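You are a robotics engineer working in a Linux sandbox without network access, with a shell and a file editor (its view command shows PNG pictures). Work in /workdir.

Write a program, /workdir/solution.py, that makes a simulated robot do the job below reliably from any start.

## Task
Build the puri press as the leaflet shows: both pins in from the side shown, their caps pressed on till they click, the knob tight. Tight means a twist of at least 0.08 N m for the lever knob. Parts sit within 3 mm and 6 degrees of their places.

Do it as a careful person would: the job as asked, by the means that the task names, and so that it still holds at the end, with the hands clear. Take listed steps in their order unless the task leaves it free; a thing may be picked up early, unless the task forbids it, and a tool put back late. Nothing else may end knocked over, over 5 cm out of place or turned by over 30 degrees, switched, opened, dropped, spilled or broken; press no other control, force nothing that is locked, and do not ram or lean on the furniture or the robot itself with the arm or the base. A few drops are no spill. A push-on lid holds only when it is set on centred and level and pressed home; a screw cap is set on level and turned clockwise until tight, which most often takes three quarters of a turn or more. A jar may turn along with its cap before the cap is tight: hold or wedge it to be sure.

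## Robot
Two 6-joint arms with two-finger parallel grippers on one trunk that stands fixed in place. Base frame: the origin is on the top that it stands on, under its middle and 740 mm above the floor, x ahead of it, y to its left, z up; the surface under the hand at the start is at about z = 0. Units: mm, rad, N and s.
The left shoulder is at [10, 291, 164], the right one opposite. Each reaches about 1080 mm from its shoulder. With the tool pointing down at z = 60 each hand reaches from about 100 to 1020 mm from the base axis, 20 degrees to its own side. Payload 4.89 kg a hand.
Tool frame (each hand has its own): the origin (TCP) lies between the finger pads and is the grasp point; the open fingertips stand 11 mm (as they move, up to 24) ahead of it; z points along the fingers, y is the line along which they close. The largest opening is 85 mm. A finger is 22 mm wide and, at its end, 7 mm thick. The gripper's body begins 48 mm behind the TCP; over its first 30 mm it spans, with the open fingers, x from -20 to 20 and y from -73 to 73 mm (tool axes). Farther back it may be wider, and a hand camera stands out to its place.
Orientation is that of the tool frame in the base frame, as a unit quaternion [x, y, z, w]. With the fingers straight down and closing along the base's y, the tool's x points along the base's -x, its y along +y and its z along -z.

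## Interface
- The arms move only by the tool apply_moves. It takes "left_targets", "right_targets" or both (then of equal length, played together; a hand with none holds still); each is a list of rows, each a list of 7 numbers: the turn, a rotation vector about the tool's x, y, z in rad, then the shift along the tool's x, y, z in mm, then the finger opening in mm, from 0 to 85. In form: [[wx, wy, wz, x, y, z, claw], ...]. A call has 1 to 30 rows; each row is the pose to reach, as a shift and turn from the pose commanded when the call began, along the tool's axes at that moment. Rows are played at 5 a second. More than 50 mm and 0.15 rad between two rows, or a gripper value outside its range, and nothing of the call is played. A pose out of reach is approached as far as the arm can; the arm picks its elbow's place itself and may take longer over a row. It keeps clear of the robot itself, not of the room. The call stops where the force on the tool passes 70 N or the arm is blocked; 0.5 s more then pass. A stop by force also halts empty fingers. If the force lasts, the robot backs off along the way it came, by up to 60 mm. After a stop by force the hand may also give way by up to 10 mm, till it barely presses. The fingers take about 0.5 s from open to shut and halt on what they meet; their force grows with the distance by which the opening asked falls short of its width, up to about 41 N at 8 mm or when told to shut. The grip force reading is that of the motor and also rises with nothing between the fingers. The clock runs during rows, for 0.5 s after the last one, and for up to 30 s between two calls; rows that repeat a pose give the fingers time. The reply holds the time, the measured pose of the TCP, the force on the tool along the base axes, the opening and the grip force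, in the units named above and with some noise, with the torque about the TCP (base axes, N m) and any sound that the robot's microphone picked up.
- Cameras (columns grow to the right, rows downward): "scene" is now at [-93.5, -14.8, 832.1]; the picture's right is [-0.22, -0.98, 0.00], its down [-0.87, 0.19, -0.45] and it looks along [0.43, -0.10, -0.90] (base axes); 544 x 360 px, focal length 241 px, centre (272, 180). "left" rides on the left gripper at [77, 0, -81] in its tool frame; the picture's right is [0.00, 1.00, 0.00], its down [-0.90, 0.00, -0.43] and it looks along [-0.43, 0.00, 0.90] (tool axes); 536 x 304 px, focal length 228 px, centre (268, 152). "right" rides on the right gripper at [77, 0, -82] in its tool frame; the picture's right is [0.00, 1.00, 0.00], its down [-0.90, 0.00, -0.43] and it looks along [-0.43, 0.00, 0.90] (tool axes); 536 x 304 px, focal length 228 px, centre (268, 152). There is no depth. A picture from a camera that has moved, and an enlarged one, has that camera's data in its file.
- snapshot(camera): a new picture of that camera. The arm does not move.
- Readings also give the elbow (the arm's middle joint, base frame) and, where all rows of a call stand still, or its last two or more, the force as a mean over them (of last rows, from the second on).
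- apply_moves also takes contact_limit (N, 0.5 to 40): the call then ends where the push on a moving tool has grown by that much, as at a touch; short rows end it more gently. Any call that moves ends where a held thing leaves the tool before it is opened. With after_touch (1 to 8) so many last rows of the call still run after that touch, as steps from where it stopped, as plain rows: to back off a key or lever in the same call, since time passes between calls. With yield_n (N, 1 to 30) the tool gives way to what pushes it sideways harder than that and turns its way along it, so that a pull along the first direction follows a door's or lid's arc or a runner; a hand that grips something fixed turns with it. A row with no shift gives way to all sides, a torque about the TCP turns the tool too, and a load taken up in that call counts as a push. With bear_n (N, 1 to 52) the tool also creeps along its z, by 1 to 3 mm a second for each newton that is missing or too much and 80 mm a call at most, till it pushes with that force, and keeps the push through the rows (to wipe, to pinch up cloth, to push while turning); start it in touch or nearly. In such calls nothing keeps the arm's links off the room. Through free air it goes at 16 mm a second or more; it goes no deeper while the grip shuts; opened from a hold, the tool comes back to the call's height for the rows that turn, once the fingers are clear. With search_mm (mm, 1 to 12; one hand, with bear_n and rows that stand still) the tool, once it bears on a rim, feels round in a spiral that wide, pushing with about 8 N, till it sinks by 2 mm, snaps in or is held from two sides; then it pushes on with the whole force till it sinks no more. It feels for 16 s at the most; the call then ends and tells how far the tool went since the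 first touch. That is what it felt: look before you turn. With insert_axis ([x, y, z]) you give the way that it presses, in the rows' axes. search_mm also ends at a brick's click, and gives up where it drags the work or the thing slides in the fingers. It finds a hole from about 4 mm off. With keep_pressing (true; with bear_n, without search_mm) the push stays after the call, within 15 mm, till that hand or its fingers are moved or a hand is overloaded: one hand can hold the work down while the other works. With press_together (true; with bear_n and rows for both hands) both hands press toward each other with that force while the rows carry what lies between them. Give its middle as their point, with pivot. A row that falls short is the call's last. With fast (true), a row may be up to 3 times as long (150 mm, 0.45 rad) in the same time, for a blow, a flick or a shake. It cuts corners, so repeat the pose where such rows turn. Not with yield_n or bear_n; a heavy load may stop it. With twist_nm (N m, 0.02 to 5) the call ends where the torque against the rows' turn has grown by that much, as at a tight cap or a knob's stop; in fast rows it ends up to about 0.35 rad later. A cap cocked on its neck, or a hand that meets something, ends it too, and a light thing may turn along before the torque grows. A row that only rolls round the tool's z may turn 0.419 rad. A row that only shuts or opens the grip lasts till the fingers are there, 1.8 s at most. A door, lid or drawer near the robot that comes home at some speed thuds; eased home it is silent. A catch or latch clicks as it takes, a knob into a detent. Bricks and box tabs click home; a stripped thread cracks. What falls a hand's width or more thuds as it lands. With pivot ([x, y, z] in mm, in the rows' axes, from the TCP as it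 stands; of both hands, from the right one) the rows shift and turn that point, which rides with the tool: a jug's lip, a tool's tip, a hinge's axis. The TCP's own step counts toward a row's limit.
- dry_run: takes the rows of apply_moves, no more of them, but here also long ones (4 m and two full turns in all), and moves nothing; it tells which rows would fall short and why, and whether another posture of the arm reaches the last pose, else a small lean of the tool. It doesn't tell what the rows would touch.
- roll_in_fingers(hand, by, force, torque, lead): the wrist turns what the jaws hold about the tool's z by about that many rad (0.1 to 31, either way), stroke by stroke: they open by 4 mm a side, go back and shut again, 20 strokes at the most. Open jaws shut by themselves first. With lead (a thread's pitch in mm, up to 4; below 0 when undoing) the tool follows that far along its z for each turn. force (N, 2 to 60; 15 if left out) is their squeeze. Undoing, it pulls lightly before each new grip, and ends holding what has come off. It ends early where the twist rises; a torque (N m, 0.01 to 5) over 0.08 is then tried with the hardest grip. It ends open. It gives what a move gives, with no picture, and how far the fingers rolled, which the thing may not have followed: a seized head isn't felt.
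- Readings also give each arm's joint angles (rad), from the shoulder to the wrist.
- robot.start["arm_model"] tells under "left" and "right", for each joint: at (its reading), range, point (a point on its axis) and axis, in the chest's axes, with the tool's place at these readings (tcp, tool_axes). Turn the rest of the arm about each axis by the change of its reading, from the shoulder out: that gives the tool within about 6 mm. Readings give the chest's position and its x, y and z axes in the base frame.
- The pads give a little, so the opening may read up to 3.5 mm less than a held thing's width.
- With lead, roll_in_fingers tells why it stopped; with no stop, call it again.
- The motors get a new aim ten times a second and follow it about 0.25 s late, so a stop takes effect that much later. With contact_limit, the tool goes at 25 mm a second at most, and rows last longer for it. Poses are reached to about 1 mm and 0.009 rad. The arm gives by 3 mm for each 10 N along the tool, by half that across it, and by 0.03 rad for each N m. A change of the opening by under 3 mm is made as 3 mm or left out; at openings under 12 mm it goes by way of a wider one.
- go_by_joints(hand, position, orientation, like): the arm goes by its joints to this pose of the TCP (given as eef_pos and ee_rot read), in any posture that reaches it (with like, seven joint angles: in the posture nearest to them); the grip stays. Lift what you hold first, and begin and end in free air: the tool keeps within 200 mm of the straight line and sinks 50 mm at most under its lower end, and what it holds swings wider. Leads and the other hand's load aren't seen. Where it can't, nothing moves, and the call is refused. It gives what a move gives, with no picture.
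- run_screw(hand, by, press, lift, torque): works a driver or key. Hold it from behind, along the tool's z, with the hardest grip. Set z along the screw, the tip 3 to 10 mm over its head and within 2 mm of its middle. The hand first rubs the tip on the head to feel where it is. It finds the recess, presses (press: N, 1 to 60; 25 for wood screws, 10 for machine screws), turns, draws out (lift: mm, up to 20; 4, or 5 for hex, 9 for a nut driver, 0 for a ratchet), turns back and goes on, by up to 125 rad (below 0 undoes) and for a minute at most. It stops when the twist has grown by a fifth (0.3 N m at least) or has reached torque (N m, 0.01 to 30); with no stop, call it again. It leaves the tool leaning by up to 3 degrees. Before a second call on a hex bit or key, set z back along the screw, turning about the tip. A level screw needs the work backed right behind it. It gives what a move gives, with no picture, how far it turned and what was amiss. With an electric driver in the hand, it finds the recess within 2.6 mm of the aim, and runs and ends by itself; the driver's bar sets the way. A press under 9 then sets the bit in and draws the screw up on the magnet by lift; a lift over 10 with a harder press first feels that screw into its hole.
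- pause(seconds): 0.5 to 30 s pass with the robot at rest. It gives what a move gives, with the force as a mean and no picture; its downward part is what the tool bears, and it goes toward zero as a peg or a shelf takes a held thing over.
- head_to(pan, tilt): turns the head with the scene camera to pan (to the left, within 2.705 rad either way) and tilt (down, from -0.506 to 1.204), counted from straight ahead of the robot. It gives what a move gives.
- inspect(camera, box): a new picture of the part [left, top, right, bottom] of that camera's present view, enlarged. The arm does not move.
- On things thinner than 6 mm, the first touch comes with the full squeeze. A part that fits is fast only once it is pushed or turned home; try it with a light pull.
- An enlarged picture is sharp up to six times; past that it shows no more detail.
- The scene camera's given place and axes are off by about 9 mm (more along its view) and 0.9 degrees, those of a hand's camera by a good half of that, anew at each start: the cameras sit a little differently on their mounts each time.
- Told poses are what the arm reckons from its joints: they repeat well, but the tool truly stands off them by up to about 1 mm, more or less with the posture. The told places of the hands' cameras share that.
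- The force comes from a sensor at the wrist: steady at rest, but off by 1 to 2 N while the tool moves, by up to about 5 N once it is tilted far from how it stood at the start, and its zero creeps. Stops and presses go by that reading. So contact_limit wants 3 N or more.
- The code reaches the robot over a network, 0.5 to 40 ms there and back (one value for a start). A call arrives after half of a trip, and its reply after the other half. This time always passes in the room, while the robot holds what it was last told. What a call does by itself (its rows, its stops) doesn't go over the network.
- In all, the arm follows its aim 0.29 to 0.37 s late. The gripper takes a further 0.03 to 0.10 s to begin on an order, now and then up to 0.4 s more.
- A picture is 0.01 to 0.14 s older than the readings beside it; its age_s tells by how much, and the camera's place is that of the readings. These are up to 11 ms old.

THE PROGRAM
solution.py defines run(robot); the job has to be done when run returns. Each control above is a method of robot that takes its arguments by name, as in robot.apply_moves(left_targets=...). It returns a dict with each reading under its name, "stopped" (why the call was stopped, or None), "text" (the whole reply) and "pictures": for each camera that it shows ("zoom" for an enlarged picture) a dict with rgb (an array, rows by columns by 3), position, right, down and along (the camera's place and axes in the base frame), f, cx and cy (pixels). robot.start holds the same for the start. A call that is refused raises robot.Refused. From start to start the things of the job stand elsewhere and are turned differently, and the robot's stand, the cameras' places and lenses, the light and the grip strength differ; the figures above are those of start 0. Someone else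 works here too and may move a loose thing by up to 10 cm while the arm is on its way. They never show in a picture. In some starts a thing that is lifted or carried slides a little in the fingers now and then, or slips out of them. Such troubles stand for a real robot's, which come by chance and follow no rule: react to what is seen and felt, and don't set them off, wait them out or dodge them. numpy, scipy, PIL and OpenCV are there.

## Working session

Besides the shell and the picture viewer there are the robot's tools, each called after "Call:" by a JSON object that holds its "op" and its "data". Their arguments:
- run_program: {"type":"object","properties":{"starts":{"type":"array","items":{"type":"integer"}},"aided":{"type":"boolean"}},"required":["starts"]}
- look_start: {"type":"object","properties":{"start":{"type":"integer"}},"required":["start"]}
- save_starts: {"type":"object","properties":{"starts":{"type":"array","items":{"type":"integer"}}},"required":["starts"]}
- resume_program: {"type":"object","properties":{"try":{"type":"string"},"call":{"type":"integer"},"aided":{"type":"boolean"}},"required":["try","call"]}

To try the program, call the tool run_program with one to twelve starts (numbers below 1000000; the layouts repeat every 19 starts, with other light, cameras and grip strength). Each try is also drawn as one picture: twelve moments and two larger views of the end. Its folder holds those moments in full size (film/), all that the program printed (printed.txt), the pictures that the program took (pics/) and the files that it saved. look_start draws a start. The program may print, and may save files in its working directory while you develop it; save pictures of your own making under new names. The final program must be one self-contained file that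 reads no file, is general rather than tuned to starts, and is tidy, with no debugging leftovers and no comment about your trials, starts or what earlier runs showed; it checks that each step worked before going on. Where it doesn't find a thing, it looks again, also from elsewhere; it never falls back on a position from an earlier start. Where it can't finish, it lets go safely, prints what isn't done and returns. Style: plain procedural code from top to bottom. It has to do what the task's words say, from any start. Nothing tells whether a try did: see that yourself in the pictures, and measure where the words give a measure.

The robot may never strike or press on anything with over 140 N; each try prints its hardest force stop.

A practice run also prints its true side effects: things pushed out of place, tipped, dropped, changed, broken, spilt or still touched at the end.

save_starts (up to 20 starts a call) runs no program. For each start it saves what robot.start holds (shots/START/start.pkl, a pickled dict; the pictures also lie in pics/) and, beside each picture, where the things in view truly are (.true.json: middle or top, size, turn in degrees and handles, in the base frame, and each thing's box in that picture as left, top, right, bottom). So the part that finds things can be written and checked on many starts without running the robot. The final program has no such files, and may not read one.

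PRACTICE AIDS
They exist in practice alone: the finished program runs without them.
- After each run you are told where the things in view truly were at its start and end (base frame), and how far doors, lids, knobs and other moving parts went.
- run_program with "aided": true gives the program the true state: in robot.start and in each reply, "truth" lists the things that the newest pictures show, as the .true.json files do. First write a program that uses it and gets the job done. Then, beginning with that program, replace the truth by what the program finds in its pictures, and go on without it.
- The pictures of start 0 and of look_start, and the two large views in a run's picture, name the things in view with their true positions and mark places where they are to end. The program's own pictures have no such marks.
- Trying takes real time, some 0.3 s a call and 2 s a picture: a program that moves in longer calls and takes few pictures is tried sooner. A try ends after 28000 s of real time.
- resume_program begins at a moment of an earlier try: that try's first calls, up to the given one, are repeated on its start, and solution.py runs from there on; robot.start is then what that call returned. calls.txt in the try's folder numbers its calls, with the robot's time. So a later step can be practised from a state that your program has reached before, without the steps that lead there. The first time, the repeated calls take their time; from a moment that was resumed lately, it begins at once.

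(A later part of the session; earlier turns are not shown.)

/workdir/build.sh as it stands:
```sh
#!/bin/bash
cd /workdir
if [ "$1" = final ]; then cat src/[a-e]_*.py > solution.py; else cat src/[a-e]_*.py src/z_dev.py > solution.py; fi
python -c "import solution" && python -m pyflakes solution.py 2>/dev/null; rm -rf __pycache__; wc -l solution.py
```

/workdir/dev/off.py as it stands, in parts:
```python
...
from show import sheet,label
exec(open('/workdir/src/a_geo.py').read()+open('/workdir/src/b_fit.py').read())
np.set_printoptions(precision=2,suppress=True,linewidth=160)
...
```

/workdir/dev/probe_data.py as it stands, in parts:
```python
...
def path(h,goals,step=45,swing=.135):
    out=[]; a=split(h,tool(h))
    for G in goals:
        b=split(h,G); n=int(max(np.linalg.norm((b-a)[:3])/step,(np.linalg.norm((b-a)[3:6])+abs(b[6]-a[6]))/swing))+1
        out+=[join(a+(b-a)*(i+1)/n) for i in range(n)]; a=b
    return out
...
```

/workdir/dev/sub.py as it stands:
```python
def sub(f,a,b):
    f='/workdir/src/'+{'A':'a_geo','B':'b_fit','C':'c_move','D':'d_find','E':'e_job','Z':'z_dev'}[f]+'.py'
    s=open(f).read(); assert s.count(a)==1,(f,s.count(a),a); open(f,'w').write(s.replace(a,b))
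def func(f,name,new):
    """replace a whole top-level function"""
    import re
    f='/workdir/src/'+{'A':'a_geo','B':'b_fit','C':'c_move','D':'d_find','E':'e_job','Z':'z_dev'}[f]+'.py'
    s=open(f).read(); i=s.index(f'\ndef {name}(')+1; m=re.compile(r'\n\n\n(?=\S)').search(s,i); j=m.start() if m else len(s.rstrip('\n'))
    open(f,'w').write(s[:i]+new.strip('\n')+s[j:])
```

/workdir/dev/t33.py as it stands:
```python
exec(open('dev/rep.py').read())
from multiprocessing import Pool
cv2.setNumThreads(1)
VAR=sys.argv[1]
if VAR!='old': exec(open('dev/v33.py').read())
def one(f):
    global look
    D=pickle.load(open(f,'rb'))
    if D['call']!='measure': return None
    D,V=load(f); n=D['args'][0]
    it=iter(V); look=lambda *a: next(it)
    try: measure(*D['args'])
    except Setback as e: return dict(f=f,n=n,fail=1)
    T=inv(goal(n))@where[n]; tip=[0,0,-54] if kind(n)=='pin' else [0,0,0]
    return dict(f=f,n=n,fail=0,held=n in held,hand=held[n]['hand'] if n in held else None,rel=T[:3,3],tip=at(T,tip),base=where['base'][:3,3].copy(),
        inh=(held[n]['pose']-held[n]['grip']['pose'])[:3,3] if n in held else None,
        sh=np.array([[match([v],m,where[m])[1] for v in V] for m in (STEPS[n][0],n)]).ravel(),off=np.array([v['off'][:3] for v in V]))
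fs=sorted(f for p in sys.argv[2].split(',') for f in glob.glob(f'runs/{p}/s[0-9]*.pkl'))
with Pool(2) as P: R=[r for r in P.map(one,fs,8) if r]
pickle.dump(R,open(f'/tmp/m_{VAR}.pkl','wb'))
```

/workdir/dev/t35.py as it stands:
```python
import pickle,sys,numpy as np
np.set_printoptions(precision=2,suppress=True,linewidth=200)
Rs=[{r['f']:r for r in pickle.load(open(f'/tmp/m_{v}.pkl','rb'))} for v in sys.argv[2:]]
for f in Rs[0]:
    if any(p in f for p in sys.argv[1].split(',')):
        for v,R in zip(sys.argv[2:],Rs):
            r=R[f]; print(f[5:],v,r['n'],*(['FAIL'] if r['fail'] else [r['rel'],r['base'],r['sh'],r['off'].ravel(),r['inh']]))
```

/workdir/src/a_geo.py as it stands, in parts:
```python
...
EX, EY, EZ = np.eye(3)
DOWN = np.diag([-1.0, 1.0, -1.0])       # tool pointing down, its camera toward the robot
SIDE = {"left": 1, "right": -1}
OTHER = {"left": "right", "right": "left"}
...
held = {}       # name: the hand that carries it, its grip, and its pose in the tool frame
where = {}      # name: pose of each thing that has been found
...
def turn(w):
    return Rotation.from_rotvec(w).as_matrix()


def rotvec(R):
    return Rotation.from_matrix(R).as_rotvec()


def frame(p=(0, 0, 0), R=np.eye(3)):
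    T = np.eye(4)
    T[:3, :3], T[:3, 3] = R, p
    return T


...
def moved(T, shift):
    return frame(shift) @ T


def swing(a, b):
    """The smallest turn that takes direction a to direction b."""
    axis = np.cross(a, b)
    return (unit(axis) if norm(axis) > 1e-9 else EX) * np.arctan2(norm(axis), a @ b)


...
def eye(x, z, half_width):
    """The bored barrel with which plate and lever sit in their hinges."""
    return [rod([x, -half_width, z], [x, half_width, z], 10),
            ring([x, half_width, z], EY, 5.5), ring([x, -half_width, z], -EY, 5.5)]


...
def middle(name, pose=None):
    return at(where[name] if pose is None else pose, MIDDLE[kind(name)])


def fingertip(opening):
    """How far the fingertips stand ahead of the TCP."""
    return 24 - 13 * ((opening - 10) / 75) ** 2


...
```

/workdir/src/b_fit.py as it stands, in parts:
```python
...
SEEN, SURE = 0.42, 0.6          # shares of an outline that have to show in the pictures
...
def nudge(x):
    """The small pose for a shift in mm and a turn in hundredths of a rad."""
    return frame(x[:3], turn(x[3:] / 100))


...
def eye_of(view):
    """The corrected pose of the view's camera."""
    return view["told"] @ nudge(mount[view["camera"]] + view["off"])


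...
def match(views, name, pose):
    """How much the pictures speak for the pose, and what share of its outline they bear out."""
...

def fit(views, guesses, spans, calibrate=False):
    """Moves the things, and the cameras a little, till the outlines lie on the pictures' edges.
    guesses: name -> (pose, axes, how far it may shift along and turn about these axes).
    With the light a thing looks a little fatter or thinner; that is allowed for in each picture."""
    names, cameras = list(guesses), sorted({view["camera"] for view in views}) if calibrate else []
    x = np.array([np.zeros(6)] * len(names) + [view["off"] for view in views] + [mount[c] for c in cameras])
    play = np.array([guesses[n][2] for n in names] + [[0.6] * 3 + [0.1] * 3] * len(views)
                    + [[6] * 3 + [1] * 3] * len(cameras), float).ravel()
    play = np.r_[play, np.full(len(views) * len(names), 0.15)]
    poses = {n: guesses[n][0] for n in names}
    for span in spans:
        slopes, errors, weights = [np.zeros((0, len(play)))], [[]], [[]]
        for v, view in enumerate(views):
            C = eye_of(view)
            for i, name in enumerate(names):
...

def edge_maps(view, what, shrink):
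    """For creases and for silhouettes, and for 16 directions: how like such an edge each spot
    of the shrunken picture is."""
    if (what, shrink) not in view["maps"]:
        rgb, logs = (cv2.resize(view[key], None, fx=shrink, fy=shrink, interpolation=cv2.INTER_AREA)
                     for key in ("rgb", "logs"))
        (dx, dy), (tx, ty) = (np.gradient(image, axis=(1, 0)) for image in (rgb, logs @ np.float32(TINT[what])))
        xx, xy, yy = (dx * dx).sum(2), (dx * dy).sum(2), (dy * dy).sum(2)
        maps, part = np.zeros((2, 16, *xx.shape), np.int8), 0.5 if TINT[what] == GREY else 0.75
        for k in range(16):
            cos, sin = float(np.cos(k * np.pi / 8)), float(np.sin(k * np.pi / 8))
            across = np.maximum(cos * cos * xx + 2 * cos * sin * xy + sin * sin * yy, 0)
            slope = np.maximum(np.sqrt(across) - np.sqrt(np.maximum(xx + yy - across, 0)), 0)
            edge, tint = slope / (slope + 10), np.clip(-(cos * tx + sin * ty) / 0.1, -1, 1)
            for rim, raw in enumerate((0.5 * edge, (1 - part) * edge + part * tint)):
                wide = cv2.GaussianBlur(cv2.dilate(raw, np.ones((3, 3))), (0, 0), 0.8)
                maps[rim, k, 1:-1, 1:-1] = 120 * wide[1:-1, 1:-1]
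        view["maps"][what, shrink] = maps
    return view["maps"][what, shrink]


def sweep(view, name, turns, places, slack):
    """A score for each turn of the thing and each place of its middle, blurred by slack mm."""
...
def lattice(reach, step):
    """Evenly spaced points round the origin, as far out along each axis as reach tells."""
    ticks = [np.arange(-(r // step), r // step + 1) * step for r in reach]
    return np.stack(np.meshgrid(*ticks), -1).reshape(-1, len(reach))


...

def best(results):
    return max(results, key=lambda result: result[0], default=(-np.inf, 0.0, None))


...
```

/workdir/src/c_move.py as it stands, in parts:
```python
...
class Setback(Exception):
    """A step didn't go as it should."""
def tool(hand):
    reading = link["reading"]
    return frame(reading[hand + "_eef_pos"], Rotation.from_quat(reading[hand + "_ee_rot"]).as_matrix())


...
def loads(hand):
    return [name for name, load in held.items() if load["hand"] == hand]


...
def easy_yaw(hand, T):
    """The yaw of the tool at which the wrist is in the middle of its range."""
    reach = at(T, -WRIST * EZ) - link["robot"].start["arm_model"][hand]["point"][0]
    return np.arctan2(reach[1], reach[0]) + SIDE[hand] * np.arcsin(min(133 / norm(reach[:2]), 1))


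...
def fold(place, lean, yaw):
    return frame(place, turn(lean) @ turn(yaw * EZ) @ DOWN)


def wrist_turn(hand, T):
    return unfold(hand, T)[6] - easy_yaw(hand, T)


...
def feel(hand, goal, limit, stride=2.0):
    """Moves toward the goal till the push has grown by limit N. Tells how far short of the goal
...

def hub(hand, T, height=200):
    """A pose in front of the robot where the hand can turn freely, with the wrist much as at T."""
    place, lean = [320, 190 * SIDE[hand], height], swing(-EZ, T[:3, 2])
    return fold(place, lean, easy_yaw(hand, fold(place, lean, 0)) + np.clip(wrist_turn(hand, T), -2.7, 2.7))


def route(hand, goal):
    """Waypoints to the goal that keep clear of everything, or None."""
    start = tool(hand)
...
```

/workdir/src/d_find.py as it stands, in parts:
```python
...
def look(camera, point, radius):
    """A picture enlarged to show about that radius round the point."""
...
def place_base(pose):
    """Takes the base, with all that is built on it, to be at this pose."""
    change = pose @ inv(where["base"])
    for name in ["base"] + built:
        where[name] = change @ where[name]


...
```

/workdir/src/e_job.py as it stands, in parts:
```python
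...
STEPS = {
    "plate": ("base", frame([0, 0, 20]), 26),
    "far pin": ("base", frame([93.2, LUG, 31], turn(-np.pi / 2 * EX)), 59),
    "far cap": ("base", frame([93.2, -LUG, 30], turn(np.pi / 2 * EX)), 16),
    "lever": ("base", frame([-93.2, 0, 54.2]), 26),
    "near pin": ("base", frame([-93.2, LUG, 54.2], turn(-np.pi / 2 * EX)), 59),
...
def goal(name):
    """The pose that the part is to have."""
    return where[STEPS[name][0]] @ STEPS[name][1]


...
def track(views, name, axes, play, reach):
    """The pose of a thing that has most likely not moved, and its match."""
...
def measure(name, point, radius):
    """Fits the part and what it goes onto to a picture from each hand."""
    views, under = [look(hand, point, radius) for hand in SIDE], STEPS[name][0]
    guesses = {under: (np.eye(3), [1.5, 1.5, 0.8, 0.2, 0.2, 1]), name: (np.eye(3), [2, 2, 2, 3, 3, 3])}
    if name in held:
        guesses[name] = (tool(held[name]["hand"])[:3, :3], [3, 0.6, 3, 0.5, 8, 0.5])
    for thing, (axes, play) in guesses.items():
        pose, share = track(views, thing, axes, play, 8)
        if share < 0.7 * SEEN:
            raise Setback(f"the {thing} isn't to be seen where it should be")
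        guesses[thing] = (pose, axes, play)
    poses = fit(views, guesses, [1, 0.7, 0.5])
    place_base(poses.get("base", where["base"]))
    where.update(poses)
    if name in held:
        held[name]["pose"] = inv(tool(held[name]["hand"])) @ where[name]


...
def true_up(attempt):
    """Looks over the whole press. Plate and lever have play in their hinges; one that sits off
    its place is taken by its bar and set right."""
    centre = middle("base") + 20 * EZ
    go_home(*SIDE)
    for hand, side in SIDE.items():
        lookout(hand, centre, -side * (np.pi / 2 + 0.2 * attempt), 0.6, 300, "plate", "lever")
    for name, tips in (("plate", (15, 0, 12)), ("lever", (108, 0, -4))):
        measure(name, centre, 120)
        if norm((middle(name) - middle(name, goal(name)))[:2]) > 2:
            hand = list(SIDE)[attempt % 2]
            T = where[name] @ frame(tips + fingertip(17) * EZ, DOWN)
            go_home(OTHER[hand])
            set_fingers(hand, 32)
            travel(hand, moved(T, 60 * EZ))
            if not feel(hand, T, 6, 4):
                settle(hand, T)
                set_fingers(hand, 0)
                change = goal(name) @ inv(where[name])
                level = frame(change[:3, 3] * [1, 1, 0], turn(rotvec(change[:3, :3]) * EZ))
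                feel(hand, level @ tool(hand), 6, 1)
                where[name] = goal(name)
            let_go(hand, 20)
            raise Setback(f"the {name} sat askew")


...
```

```bash
cd /workdir && python - <<'E'
import sys; sys.path.insert(0,'dev')
from sub import *
func('C','hub','''
def hub(hand, T, height=200):
    """A pose in front of the robot and off the other hand where the hand can turn freely, with the
    wrist much as at T."""
    aside = max(0, SIDE[hand] * tool(OTHER[hand])[1, 3] + 100)
    place, lean = [320 + 0.3 * aside, (190 + aside) * SIDE[hand], height], swing(-EZ, T[:3, 2])
    return fold(place, lean, easy_yaw(hand, fold(place, lean, 0)) + np.clip(wrist_turn(hand, T), -2.7, 2.7))
''')
sub('E','''            T = where[name] @ frame(tips + fingertip(17) * EZ, DOWN)
''','''            T, right = (pose @ frame(tips + fingertip(17) * EZ, DOWN) for pose in (where[name], goal(name)))
''')
sub('E','''                change = goal(name) @ inv(where[name])
                level = frame(change[:3, 3] * [1, 1, 0], turn(rotvec(change[:3, :3]) * EZ))
                feel(hand, level @ tool(hand), 6, 1)
''','''                feel(hand, moved(right, (tool(hand) - right)[2, 3] * EZ), 6, 1)
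''')
E
cat > dev/v33.py <<'E'
import os
WP=float(os.environ.get('WP',0.6)); OP=float(os.environ.get('OP',0.6)); AL=int(os.environ.get('AL',0)); ZP=float(os.environ.get('ZP',0.65))
src=open('src/b_fit.py').read()
i=src.index('def fit('); j=src.index('def edge_maps')
exec(src[i:j].replace('[[0.6] * 3 + [0.1] * 3] * len(views)','[[v.get("play",0.6)] * 3 + [0.1] * 3 for v in views]'))
def align(view, names):
    shifts, results = lattice((4, 4, 0), 0.8), []
    scores = sum(sweep(view, n, [where[n][:3, :3]], middle(n) - shifts @ eye_of(view)[:3, :3].T, 1)[0] for n in names)
    for shift in (0 * EZ, shifts[np.argmax(scores)]):
        trial = dict(view, off=np.r_[shift, 0, 0, 0], play=1.5)
        fit([trial], {n: (where[n], np.eye(3), [0.1] * 6) for n in names}, [1.5, 1, 0.7])
        results.append((np.mean([match([trial], n, where[n])[1] for n in names]) - 0.05 * shift.any(), 0, trial["off"]))
    plain=np.mean([match([view], n, where[n])[1] for n in names])
    if best(results)[0] > plain + float(os.environ.get('MG',0.15)):
        view["told"] = view["told"] @ nudge(best(results)[2]); view['al']=best(results)[2]
def measure(name, point, radius):
    views, under = [look(hand, point, radius) for hand in SIDE], STEPS[name][0]
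    for view in views:
        if name in loads(OTHER[view["camera"]]):
            view["play"]=WP
            if AL==1: align(view, (under, name))
            if AL==2 and under=='base': align(view, (under,))
        else: view["play"]=OP
    guesses = {under: (np.eye(3), [1.5, 1.5, ZP, 0.2, 0.2, 1]), name: (np.eye(3), [2, 2, 2, 3, 3, 3])}
    if name in held:
        guesses[name] = (tool(held[name]["hand"])[:3, :3], [3, 0.6, 3, 0.5, 8, 0.5])
    for thing, (axes, play) in guesses.items():
        pose, share = track(views, thing, axes, play, 8)
        if share < 0.7 * SEEN:
            raise Setback(f"the {thing} isn't to be seen where it should be")
        guesses[thing] = (pose, axes, play)
    poses = fit(views, guesses, [1, 0.7, 0.5])
    place_base(poses.get("base", where["base"]))
    where.update(poses)
    if name in held:
        held[name]["pose"] = inv(tool(held[name]["hand"])) @ where[name]
E
nproc; (time AL=1 python dev/t33.py d '034*') 2>&1 | grep real; AL=2 python dev/t33.py e '034*'; python dev/t34.py old c d e; python dev/t35.py 1997/s00,1997/s01 old c d e
```

```text
2
real	3m21.536s
== old 326 fail ['034_start1997/s014.pkl']
 share mean [0.56 0.6  0.68 0.68] p5 [0.29 0.44 0.5  0.49] basez sd 1.15 off rms [0.36 0.26 0.24]
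 pin    46 med [-0.01  0.4  37.58] mad [0.18 0.35 3.33] p90 [ 0.52  0.85 33.23]
 pin    22 med [-0.03  0.82  5.18] mad [0.08 0.16 0.38] p90 [0.26 0.53 1.07]
 cap    22 med [0.08 0.26 1.31] mad [0.28 0.26 0.13] p90 [0.49 0.44 0.27]
 knob   11 med [-0.07  0.02 -0.03] mad [0.03 0.06 0.1 ] p90 [0.27 0.68 0.27]
 plate  28 med [0.22 0.14 0.27] mad [0.17 0.25 0.13] p90 [0.55 0.73 0.43]
 lever  28 med [-0.22 -0.72  0.02] mad [0.37 0.38 0.2 ] p90 [1.05 1.59 0.75]
 inhand step plate  [0.14 0.23 0.21] p90 [0.21 0.33 0.32]
 inhand step lever  [0.17 0.22 0.35] p90 [0.45 0.4  0.52]
 inhand step pin    [0.36 0.2  0.32] p90 [0.64 0.46 0.73]
 inhand step cap    [0.21 0.15 0.24] p90 [0.43 0.31 0.55]
 inhand step knob   [0.26 0.35 0.28] p90 [0.39 0.43 0.55]
== c 326 fail ['034_start1997/s014.pkl']
 share mean [0.58 0.61 0.68 0.68] p5 [0.35 0.45 0.47 0.43] basez sd 0.97 off rms [0.5  0.36 0.44]
 pin    46 med [-0.01  0.63 33.62] mad [0.17 0.43 7.08] p90 [ 0.43  1.1  29.54]
 pin    22 med [-0.04  0.82  5.18] mad [0.08 0.17 0.38] p90 [0.25 0.52 1.07]
 cap    22 med [0.13 0.29 1.31] mad [0.29 0.27 0.14] p90 [0.68 0.61 0.41]
 knob   11 med [-0.06  0.02 -0.05] mad [0.04 0.06 0.08] p90 [0.28 0.69 0.31]
 plate  28 med [0.22 0.14 0.26] mad [0.18 0.24 0.12] p90 [0.55 0.71 0.42]
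 lever  28 med [-0.22 -0.72  0.02] mad [0.36 0.38 0.2 ] p90 [1.05 1.59 0.74]
 inhand step plate  [0.15 0.19 0.21] p90 [0.32 0.32 0.37]
 inhand step lever  [0.26 0.24 0.63] p90 [0.6  0.34 1.36]
 inhand step pin    [0.6  0.17 0.65] p90 [1.29 0.36 1.48]
 inhand step cap    [0.2  0.15 0.41] p90 [0.46 0.32 0.74]
 inhand step knob   [0.8  0.4  0.45] p90 [2.52 1.39 0.87]
== d 326 fail ['034_start1997/s014.pkl']
 share mean [0.57 0.61 0.69 0.69] p5 [0.35 0.45 0.5  0.51] basez sd 0.96 off rms [0.29 0.24 0.24]
 pin    46 med [-0.05  0.39 34.88] mad [0.14 0.33 5.91] p90 [ 0.53  0.73 30.65]
 pin    22 med [-0.04  0.82  5.18] mad [0.08 0.17 0.38] p90 [0.25 0.52 1.07]
 cap    22 med [0.13 0.29 1.31] mad [0.29 0.27 0.14] p90 [0.68 0.61 0.41]
 knob   11 med [-0.06  0.02 -0.05] mad [0.04 0.06 0.08] p90 [0.28 0.69 0.31]
 plate  28 med [0.22 0.14 0.26] mad [0.18 0.24 0.12] p90 [0.55 0.71 0.42]
 lever  28 med [-0.22 -0.72  0.02] mad [0.36 0.38 0.2 ] p90 [1.05 1.59 0.74]
 inhand step plate  [0.19 0.21 0.19] p90 [0.3  0.33 0.3 ]
 inhand step lever  [0.26 0.23 0.28] p90 [0.72 0.39 0.47]
 inhand step pin    [0.4  0.19 0.34] p90 [0.8  0.34 0.75]
 inhand step cap    [0.2  0.14 0.34] p90 [0.37 0.32 0.71]
 inhand step knob   [0.82 0.51 0.47] p90 [1.56 1.59 0.85]
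== e 326 fail ['034_start1997/s014.pkl']
 share mean [0.58 0.61 0.69 0.69] p5 [0.35 0.45 0.51 0.52] basez sd 0.95 off rms [0.3  0.23 0.23]
 pin    46 med [-0.05  0.38 32.4 ] mad [0.14 0.31 8.3 ] p90 [ 0.53  0.88 28.22]
 pin    22 med [-0.04  0.82  5.18] mad [0.08 0.17 0.38] p90 [0.25 0.52 1.07]
 cap    22 med [0.13 0.29 1.31] mad [0.29 0.27 0.14] p90 [0.68 0.61 0.41]
 knob   11 med [-0.06  0.02 -0.05] mad [0.04 0.06 0.08] p90 [0.28 0.69 0.31]
 plate  28 med [0.22 0.14 0.26] mad [0.18 0.24 0.12] p90 [0.55 0.71 0.42]
 lever  28 med [-0.22 -0.72  0.02] mad [0.36 0.38 0.2 ] p90 [1.05 1.59 0.74]
 inhand step plate  [0.27 0.19 0.3 ] p90 [0.65 0.33 0.46]
 inhand step lever  [0.2  0.2  0.36] p90 [0.44 0.42 0.6 ]
 inhand step pin    [0.44 0.22 0.41] p90 [0.78 0.45 0.9 ]
 inhand step cap    [0.27 0.12 0.45] p90 [0.55 0.23 0.87]
 inhand step knob   [0.27 0.35 0.31] p90 [0.41 0.44 0.63]
034_start1997/s003.pkl old plate [-1.78  0.45 49.98] [232.29  50.27  12.31] [0.59 0.61 0.69 0.68] [ 0.22  0.74  0.04 -0.7  -0.2   0.03] [-0.56 -0.28 -0.41]
034_start1997/s003.pkl c plate [-1.77  0.48 49.99] [232.7   50.3   12.21] [0.61 0.61 0.69 0.69] [ 0.16  0.38 -0.07 -1.2  -0.38  0.04] [-0.13 -0.33 -0.33]
034_start1997/s003.pkl d plate [-1.78  0.45 49.98] [232.3   50.27  12.32] [0.6  0.61 0.68 0.68] [ 0.21  0.73  0.05 -0.69 -0.2   0.03] [-0.56 -0.28 -0.42]
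034_start1997/s003.pkl e plate [-1.78  0.45 49.98] [232.3   50.27  12.32] [0.6  0.61 0.68 0.68] [ 0.21  0.73  0.05 -0.69 -0.2   0.03] [-0.56 -0.28 -0.42]
034_start1997/s004.pkl old plate [ 0.19 -0.41 25.81] [232.59  50.04  12.78] [0.55 0.64 0.71 0.74] [ 0.41  0.82 -0.21 -0.79 -0.28  0.53] [-0.47 -0.11 -0.41]
034_start1997/s004.pkl c plate [ 0.24 -0.38 25.7 ] [233.01  50.17  12.48] [0.53 0.64 0.75 0.74] [ 0.26  0.46 -0.27 -1.41 -0.71  1.33] [ 0.03 -0.27 -0.  ]
034_start1997/s004.pkl d plate [ 0.22 -0.37 25.71] [232.89  50.1   12.59] [0.54 0.64 0.73 0.74] [ 0.33  0.57 -0.23 -0.52 -0.19  0.45] [-0.14 -0.2  -0.12]
034_start1997/s004.pkl e plate [ 0.21 -0.38 25.7 ] [232.84  50.04  12.54] [0.54 0.64 0.73 0.74] [ 0.4   0.59 -0.14 -0.6  -0.1   0.45] [-0.2  -0.14 -0.05]
034_start1997/s005.pkl old plate [ 0.25 -0.11  0.34] [232.3   49.76  12.38] [0.61 0.68 0.8  0.74] [ 0.35  0.69 -0.33 -0.42 -0.59  0.1 ] None
034_start1997/s005.pkl c plate [ 0.23 -0.1   0.29] [232.32  49.75  12.46] [0.62 0.68 0.8  0.73] [ 0.35  0.7  -0.36 -0.42 -0.58  0.11] None
034_start1997/s005.pkl d plate [ 0.23 -0.1   0.29] [232.32  49.75  12.46] [0.62 0.68 0.8  0.73] [ 0.35  0.7  -0.36 -0.42 -0.58  0.11] None
034_start1997/s005.pkl e plate [ 0.23 -0.1   0.29] [232.32  49.75  12.46] [0.62 0.68 0.8  0.73] [ 0.35  0.7  -0.36 -0.42 -0.58  0.11] None
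034_start1997/s008.pkl old far pin [ -1.41 -43.91  10.41] [232.13  47.63  19.41] [0.23 0.6  0.61 0.42] [-0.47  0.21  0.36 -0.41  0.23 -0.11] [ 0.59 -0.3  -0.86]
034_start1997/s008.pkl c far pin [ -0.22 -49.08   5.25] [232.43  49.27  12.34] [0.4  0.66 0.64 0.66] [-0.35  0.07 -0.39 -1.47 -1.11  0.72] [-0.43 -0.06  0.44]
034_start1997/s008.pkl d far pin [ -0.36 -48.64   5.1 ] [232.77  49.44  12.31] [0.43 0.67 0.62 0.74] [-0.14 -0.13 -0.36 -0.04 -0.37  0.13] [-0.48  0.17  0.94]
034_start1997/s008.pkl e far pin [ -0.35 -48.71   5.08] [232.8   49.35  12.35] [0.43 0.67 0.62 0.74] [-0.09 -0.02 -0.3  -0.02 -0.23  0.18] [-0.58  0.23  0.84]
034_start1997/s009.pkl old far pin [ 2.29 -2.68 58.58] [231.47  47.21  18.09] [0.11 0.57 0.67 0.2 ] [-0.46 -0.1  -0.04 -0.11  0.01 -0.39] [ 1.06 -0.17 -1.03]
034_start1997/s009.pkl c far pin [ 1.43 -1.   59.23] [232.19  46.84  18.79] [0.14 0.58 0.67 0.23] [-0.42 -0.32  0.06 -0.55 -0.5  -1.68] [ 0.81 -0.07 -0.17]
034_start1997/s009.pkl d far pin [ 1.85 -2.31 58.61] [231.57  47.56  18.4 ] [0.09 0.55 0.67 0.23] [-0.47 -0.    0.   -0.13  0.07 -0.37] [ 1.   -0.17 -1.11]
034_start1997/s009.pkl e far pin [ 1.85 -2.31 58.61] [231.57  47.56  18.4 ] [0.09 0.55 0.67 0.23] [-0.47 -0.    0.   -0.13  0.07 -0.37] [ 1.   -0.17 -1.11]
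034_start1997/s010.pkl old far pin [ 0.58  0.18 58.04] [231.54  47.94  17.46] [0.15 0.58 0.66 0.3 ] [-0.48 -0.13  0.01 -0.14 -0.04 -0.26] [ 0.42 -0.21 -0.08]
034_start1997/s010.pkl c far pin [-0.02  2.43 57.27] [232.42  47.89  17.76] [0.18 0.59 0.68 0.23] [-0.44 -0.18 -0.1  -1.02 -0.2  -1.31] [-0.69 -0.07  1.59]
034_start1997/s010.pkl d far pin [ 0.48  0.58 57.91] [231.72  47.81  17.65] [0.15 0.55 0.66 0.28] [-0.5  -0.03 -0.14 -0.21  0.01 -0.18] [ 0.23 -0.23  0.04]
034_start1997/s010.pkl e far pin [ 0.43  0.04 58.22] [231.81  48.    17.87] [0.14 0.59 0.64 0.33] [-0.3  -0.08 -0.21  0.05 -0.06 -0.06] [ 0.73 -0.04 -0.59]
034_start1997/s011.pkl old far pin [ 0.16  0.64 40.5 ] [231.34  48.06  17.07] [0.17 0.71 0.55 0.29] [-0.48  0.03  0.16 -0.2   0.12 -0.22] [ 0.6  -0.14 -0.13]
034_start1997/s011.pkl c far pin [-0.01  1.7  40.14] [231.73  48.11  17.12] [0.19 0.7  0.58 0.26] [-0.38  0.02 -0.13 -0.55  0.06 -0.41] [-0.01  0.12  0.71]
034_start1997/s011.pkl d far pin [ 0.17  0.82 40.42] [231.36  48.05  17.15] [0.17 0.7  0.54 0.28] [-0.47  0.08  0.14 -0.2   0.15 -0.18] [ 0.5  -0.12 -0.07]
034_start1997/s011.pkl e far pin [ 0.17  0.82 40.42] [231.36  48.05  17.15] [0.17 0.7  0.54 0.28] [-0.47  0.08  0.14 -0.2   0.15 -0.18] [ 0.5  -0.12 -0.07]
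034_start1997/s012.pkl old far pin [-5.99  3.44 35.93] [230.67  48.63  22.21] [0.14 0.24 0.45 0.33] [-0.19  0.04  0.07 -0.02 -0.01 -0.04] [ 1.16  0.23 -0.45]
034_start1997/s012.pkl c far pin [-0.26  0.87 28.76] [231.48  44.93  17.24] [0.17 0.7  0.49 0.26] [-0.24  0.14  0.01 -0.48  0.36  0.09] [0.46 0.49 0.43]
034_start1997/s012.pkl d far pin [-0.65  0.45 30.51] [231.55  44.22  17.94] [0.19 0.69 0.45 0.31] [-0.12  0.03  0.08  0.    0.18 -0.16] [ 1.47  0.28 -0.79]
034_start1997/s012.pkl e far pin [-1.18 -3.38 25.55] [232.46  49.91  15.77] [0.41 0.66 0.51 0.48] [-0.43 -0.2  -0.5  -0.28 -0.61  0.03] [ 2.59  0.57 -2.21]
034_start1997/s014.pkl old far pin FAIL
034_start1997/s014.pkl c far pin FAIL
034_start1997/s014.pkl d far pin FAIL
034_start1997/s014.pkl e far pin FAIL
034_start1997/s018.pkl old far pin [ -2.65 -47.27  13.31] [233.84  32.97  15.95] [0.25 0.31 0.75 0.71] [-0.29  0.31 -0.21 -0.3  -0.32 -0.02] [ 0.    0.11 -1.2 ]
034_start1997/s018.pkl c far pin [ -5.16 -50.71  10.71] [236.91  32.72  12.81] [0.44 0.59 0.75 0.72] [-0.15  0.13  0.07 -0.6  -0.42  0.47] [ 0.22  0.25 -0.99]
034_start1997/s018.pkl d far pin [ -5.2  -50.66  10.69] [236.76  32.61  13.14] [0.43 0.59 0.74 0.72] [-0.25  0.41 -0.01 -0.43 -0.23  0.19] [ 0.06  0.13 -1.24]
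034_start1997/s018.pkl e far pin [ -5.2  -50.66  10.69] [236.76  32.61  13.14] [0.43 0.59 0.74 0.72] [-0.25  0.41 -0.01 -0.43 -0.23  0.19] [ 0.06  0.13 -1.24]
034_start1997/s019.pkl old far pin [ 3.19 -2.52 54.41] [232.83  38.24  13.22] [0.24 0.34 0.64 0.56] [-0.41  0.06  0.51 -0.46  0.18 -0.69] [ 0.9  -0.33 -1.51]
034_start1997/s019.pkl c far pin [ 3.05 -0.9  53.49] [232.74  38.22  16.77] [0.22 0.28 0.64 0.34] [-0.09  0.16  0.4  -0.75 -0.02 -0.11] [ 0.32 -0.01 -1.05]
034_start1997/s019.pkl d far pin [ 2.84 -2.28 54.57] [232.57  37.56  15.69] [0.21 0.3  0.58 0.57] [-0.16  0.08  0.4  -0.27  0.26 -0.49] [ 0.56 -0.05 -1.28]
034_start1997/s019.pkl e far pin [ 1.41  0.46 58.6 ] [233.44  31.47  16.81] [0.14 0.7  0.63 0.04] [-0.05 -0.03  0.02  0.16 -0.15  0.33] [-0.43  0.29 -0.34]
```

```bash
cd /workdir && python - <<'E'
import sys; sys.path.insert(0,'dev')
from sub import *
sub('B','''def best(results):''','''def align(view, name):
    """Takes the camera to stand a little aside if a thing that lies still then matches much better."""
    pose, shifts = where[name], lattice((4, 4, 0), 0.8)
    scores = sweep(view, name, [pose[:3, :3]], middle(name) - shifts @ eye_of(view)[:3, :3].T, 1)[0]
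    trial = dict(view, told=view["told"] @ frame(shifts[scores.argmax()]))
    fit([trial], {name: (pose, np.eye(3), [0.1] * 6)}, [1.5, 1, 0.7])
    if match([trial], name, pose)[1] > match([view], name, pose)[1] + 0.18:
        view["told"] = trial["told"] @ nudge(trial["off"])


def best(results):''')
sub('E','''[1.5, 1.5, 0.8, 0.2, 0.2, 1]), name''','''[1.5, 1.5, 0.65, 0.2, 0.2, 1]), name''')
sub('E','''[3, 0.6, 3, 0.5, 8, 0.5])
    for thing''','''[3, 0.6, 3, 0.5, 8, 0.5])
    for view in views:
        if under == "base" and name in loads(OTHER[view["camera"]]):
            align(view, under)
    for thing''')
E
cp /tmp/m_old.pkl /tmp/m_old0.pkl; python dev/t33.py old '034*'; python dev/t34.py old0 e old; python dev/t35.py 1997/s008 old0 e old; ./build.sh
```

```text
== old0 326 fail ['034_start1997/s014.pkl']
 share mean [0.56 0.6  0.68 0.68] p5 [0.29 0.44 0.5  0.49] basez sd 1.15 off rms [0.36 0.26 0.24]
 pin    46 med [-0.01  0.4  37.58] mad [0.18 0.35 3.33] p90 [ 0.52  0.85 33.23]
 pin    22 med [-0.03  0.82  5.18] mad [0.08 0.16 0.38] p90 [0.26 0.53 1.07]
 cap    22 med [0.08 0.26 1.31] mad [0.28 0.26 0.13] p90 [0.49 0.44 0.27]
 knob   11 med [-0.07  0.02 -0.03] mad [0.03 0.06 0.1 ] p90 [0.27 0.68 0.27]
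 plate  28 med [0.22 0.14 0.27] mad [0.17 0.25 0.13] p90 [0.55 0.73 0.43]
 lever  28 med [-0.22 -0.72  0.02] mad [0.37 0.38 0.2 ] p90 [1.05 1.59 0.75]
 inhand step plate  [0.14 0.23 0.21] p90 [0.21 0.33 0.32]
 inhand step lever  [0.17 0.22 0.35] p90 [0.45 0.4  0.52]
 inhand step pin    [0.36 0.2  0.32] p90 [0.64 0.46 0.73]
 inhand step cap    [0.21 0.15 0.24] p90 [0.43 0.31 0.55]
 inhand step knob   [0.26 0.35 0.28] p90 [0.39 0.43 0.55]
== e 326 fail ['034_start1997/s014.pkl']
 share mean [0.58 0.61 0.69 0.69] p5 [0.35 0.45 0.51 0.52] basez sd 0.95 off rms [0.3  0.23 0.23]
 pin    46 med [-0.05  0.38 32.4 ] mad [0.14 0.31 8.3 ] p90 [ 0.53  0.88 28.22]
 pin    22 med [-0.04  0.82  5.18] mad [0.08 0.17 0.38] p90 [0.25 0.52 1.07]
 cap    22 med [0.13 0.29 1.31] mad [0.29 0.27 0.14] p90 [0.68 0.61 0.41]
 knob   11 med [-0.06  0.02 -0.05] mad [0.04 0.06 0.08] p90 [0.28 0.69 0.31]
 plate  28 med [0.22 0.14 0.26] mad [0.18 0.24 0.12] p90 [0.55 0.71 0.42]
 lever  28 med [-0.22 -0.72  0.02] mad [0.36 0.38 0.2 ] p90 [1.05 1.59 0.74]
 inhand step plate  [0.27 0.19 0.3 ] p90 [0.65 0.33 0.46]
 inhand step lever  [0.2  0.2  0.36] p90 [0.44 0.42 0.6 ]
 inhand step pin    [0.44 0.22 0.41] p90 [0.78 0.45 0.9 ]
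 inhand step cap    [0.27 0.12 0.45] p90 [0.55 0.23 0.87]
 inhand step knob   [0.27 0.35 0.31] p90 [0.41 0.44 0.63]
== old 326 fail ['034_start1997/s014.pkl']
 share mean [0.58 0.61 0.69 0.69] p5 [0.35 0.45 0.51 0.52] basez sd 0.94 off rms [0.3  0.24 0.24]
 pin    46 med [-0.02  0.39 32.47] mad [0.12 0.33 8.26] p90 [ 0.5   0.88 28.33]
 pin    22 med [-0.04  0.82  5.18] mad [0.08 0.17 0.38] p90 [0.25 0.52 1.07]
 cap    22 med [0.13 0.29 1.31] mad [0.29 0.27 0.14] p90 [0.68 0.61 0.41]
 knob   11 med [-0.06  0.02 -0.05] mad [0.04 0.06 0.08] p90 [0.28 0.69 0.31]
 plate  28 med [0.22 0.14 0.26] mad [0.18 0.24 0.12] p90 [0.55 0.71 0.42]
 lever  28 med [-0.22 -0.72  0.02] mad [0.36 0.38 0.2 ] p90 [1.05 1.59 0.74]
 inhand step plate  [0.31 0.21 0.28] p90 [0.7  0.3  0.47]
 inhand step lever  [0.21 0.25 0.27] p90 [0.44 0.46 0.47]
 inhand step pin    [0.47 0.22 0.44] p90 [0.9  0.45 0.98]
 inhand step cap    [0.27 0.11 0.45] p90 [0.61 0.25 0.72]
 inhand step knob   [0.27 0.35 0.31] p90 [0.41 0.44 0.63]
034_start1997/s008.pkl old0 far pin [ -1.41 -43.91  10.41] [232.13  47.63  19.41] [0.23 0.6  0.61 0.42] [-0.47  0.21  0.36 -0.41  0.23 -0.11] [ 0.59 -0.3  -0.86]
034_start1997/s008.pkl e far pin [ -0.35 -48.71   5.08] [232.8   49.35  12.35] [0.43 0.67 0.62 0.74] [-0.09 -0.02 -0.3  -0.02 -0.23  0.18] [-0.58  0.23  0.84]
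034_start1997/s008.pkl old far pin [ -0.34 -48.88   5.18] [232.82  49.31  12.41] [0.43 0.67 0.63 0.73] [-0.08  0.07 -0.3  -0.03 -0.18  0.26] [-0.52  0.25  0.59]
1628 solution.py
```

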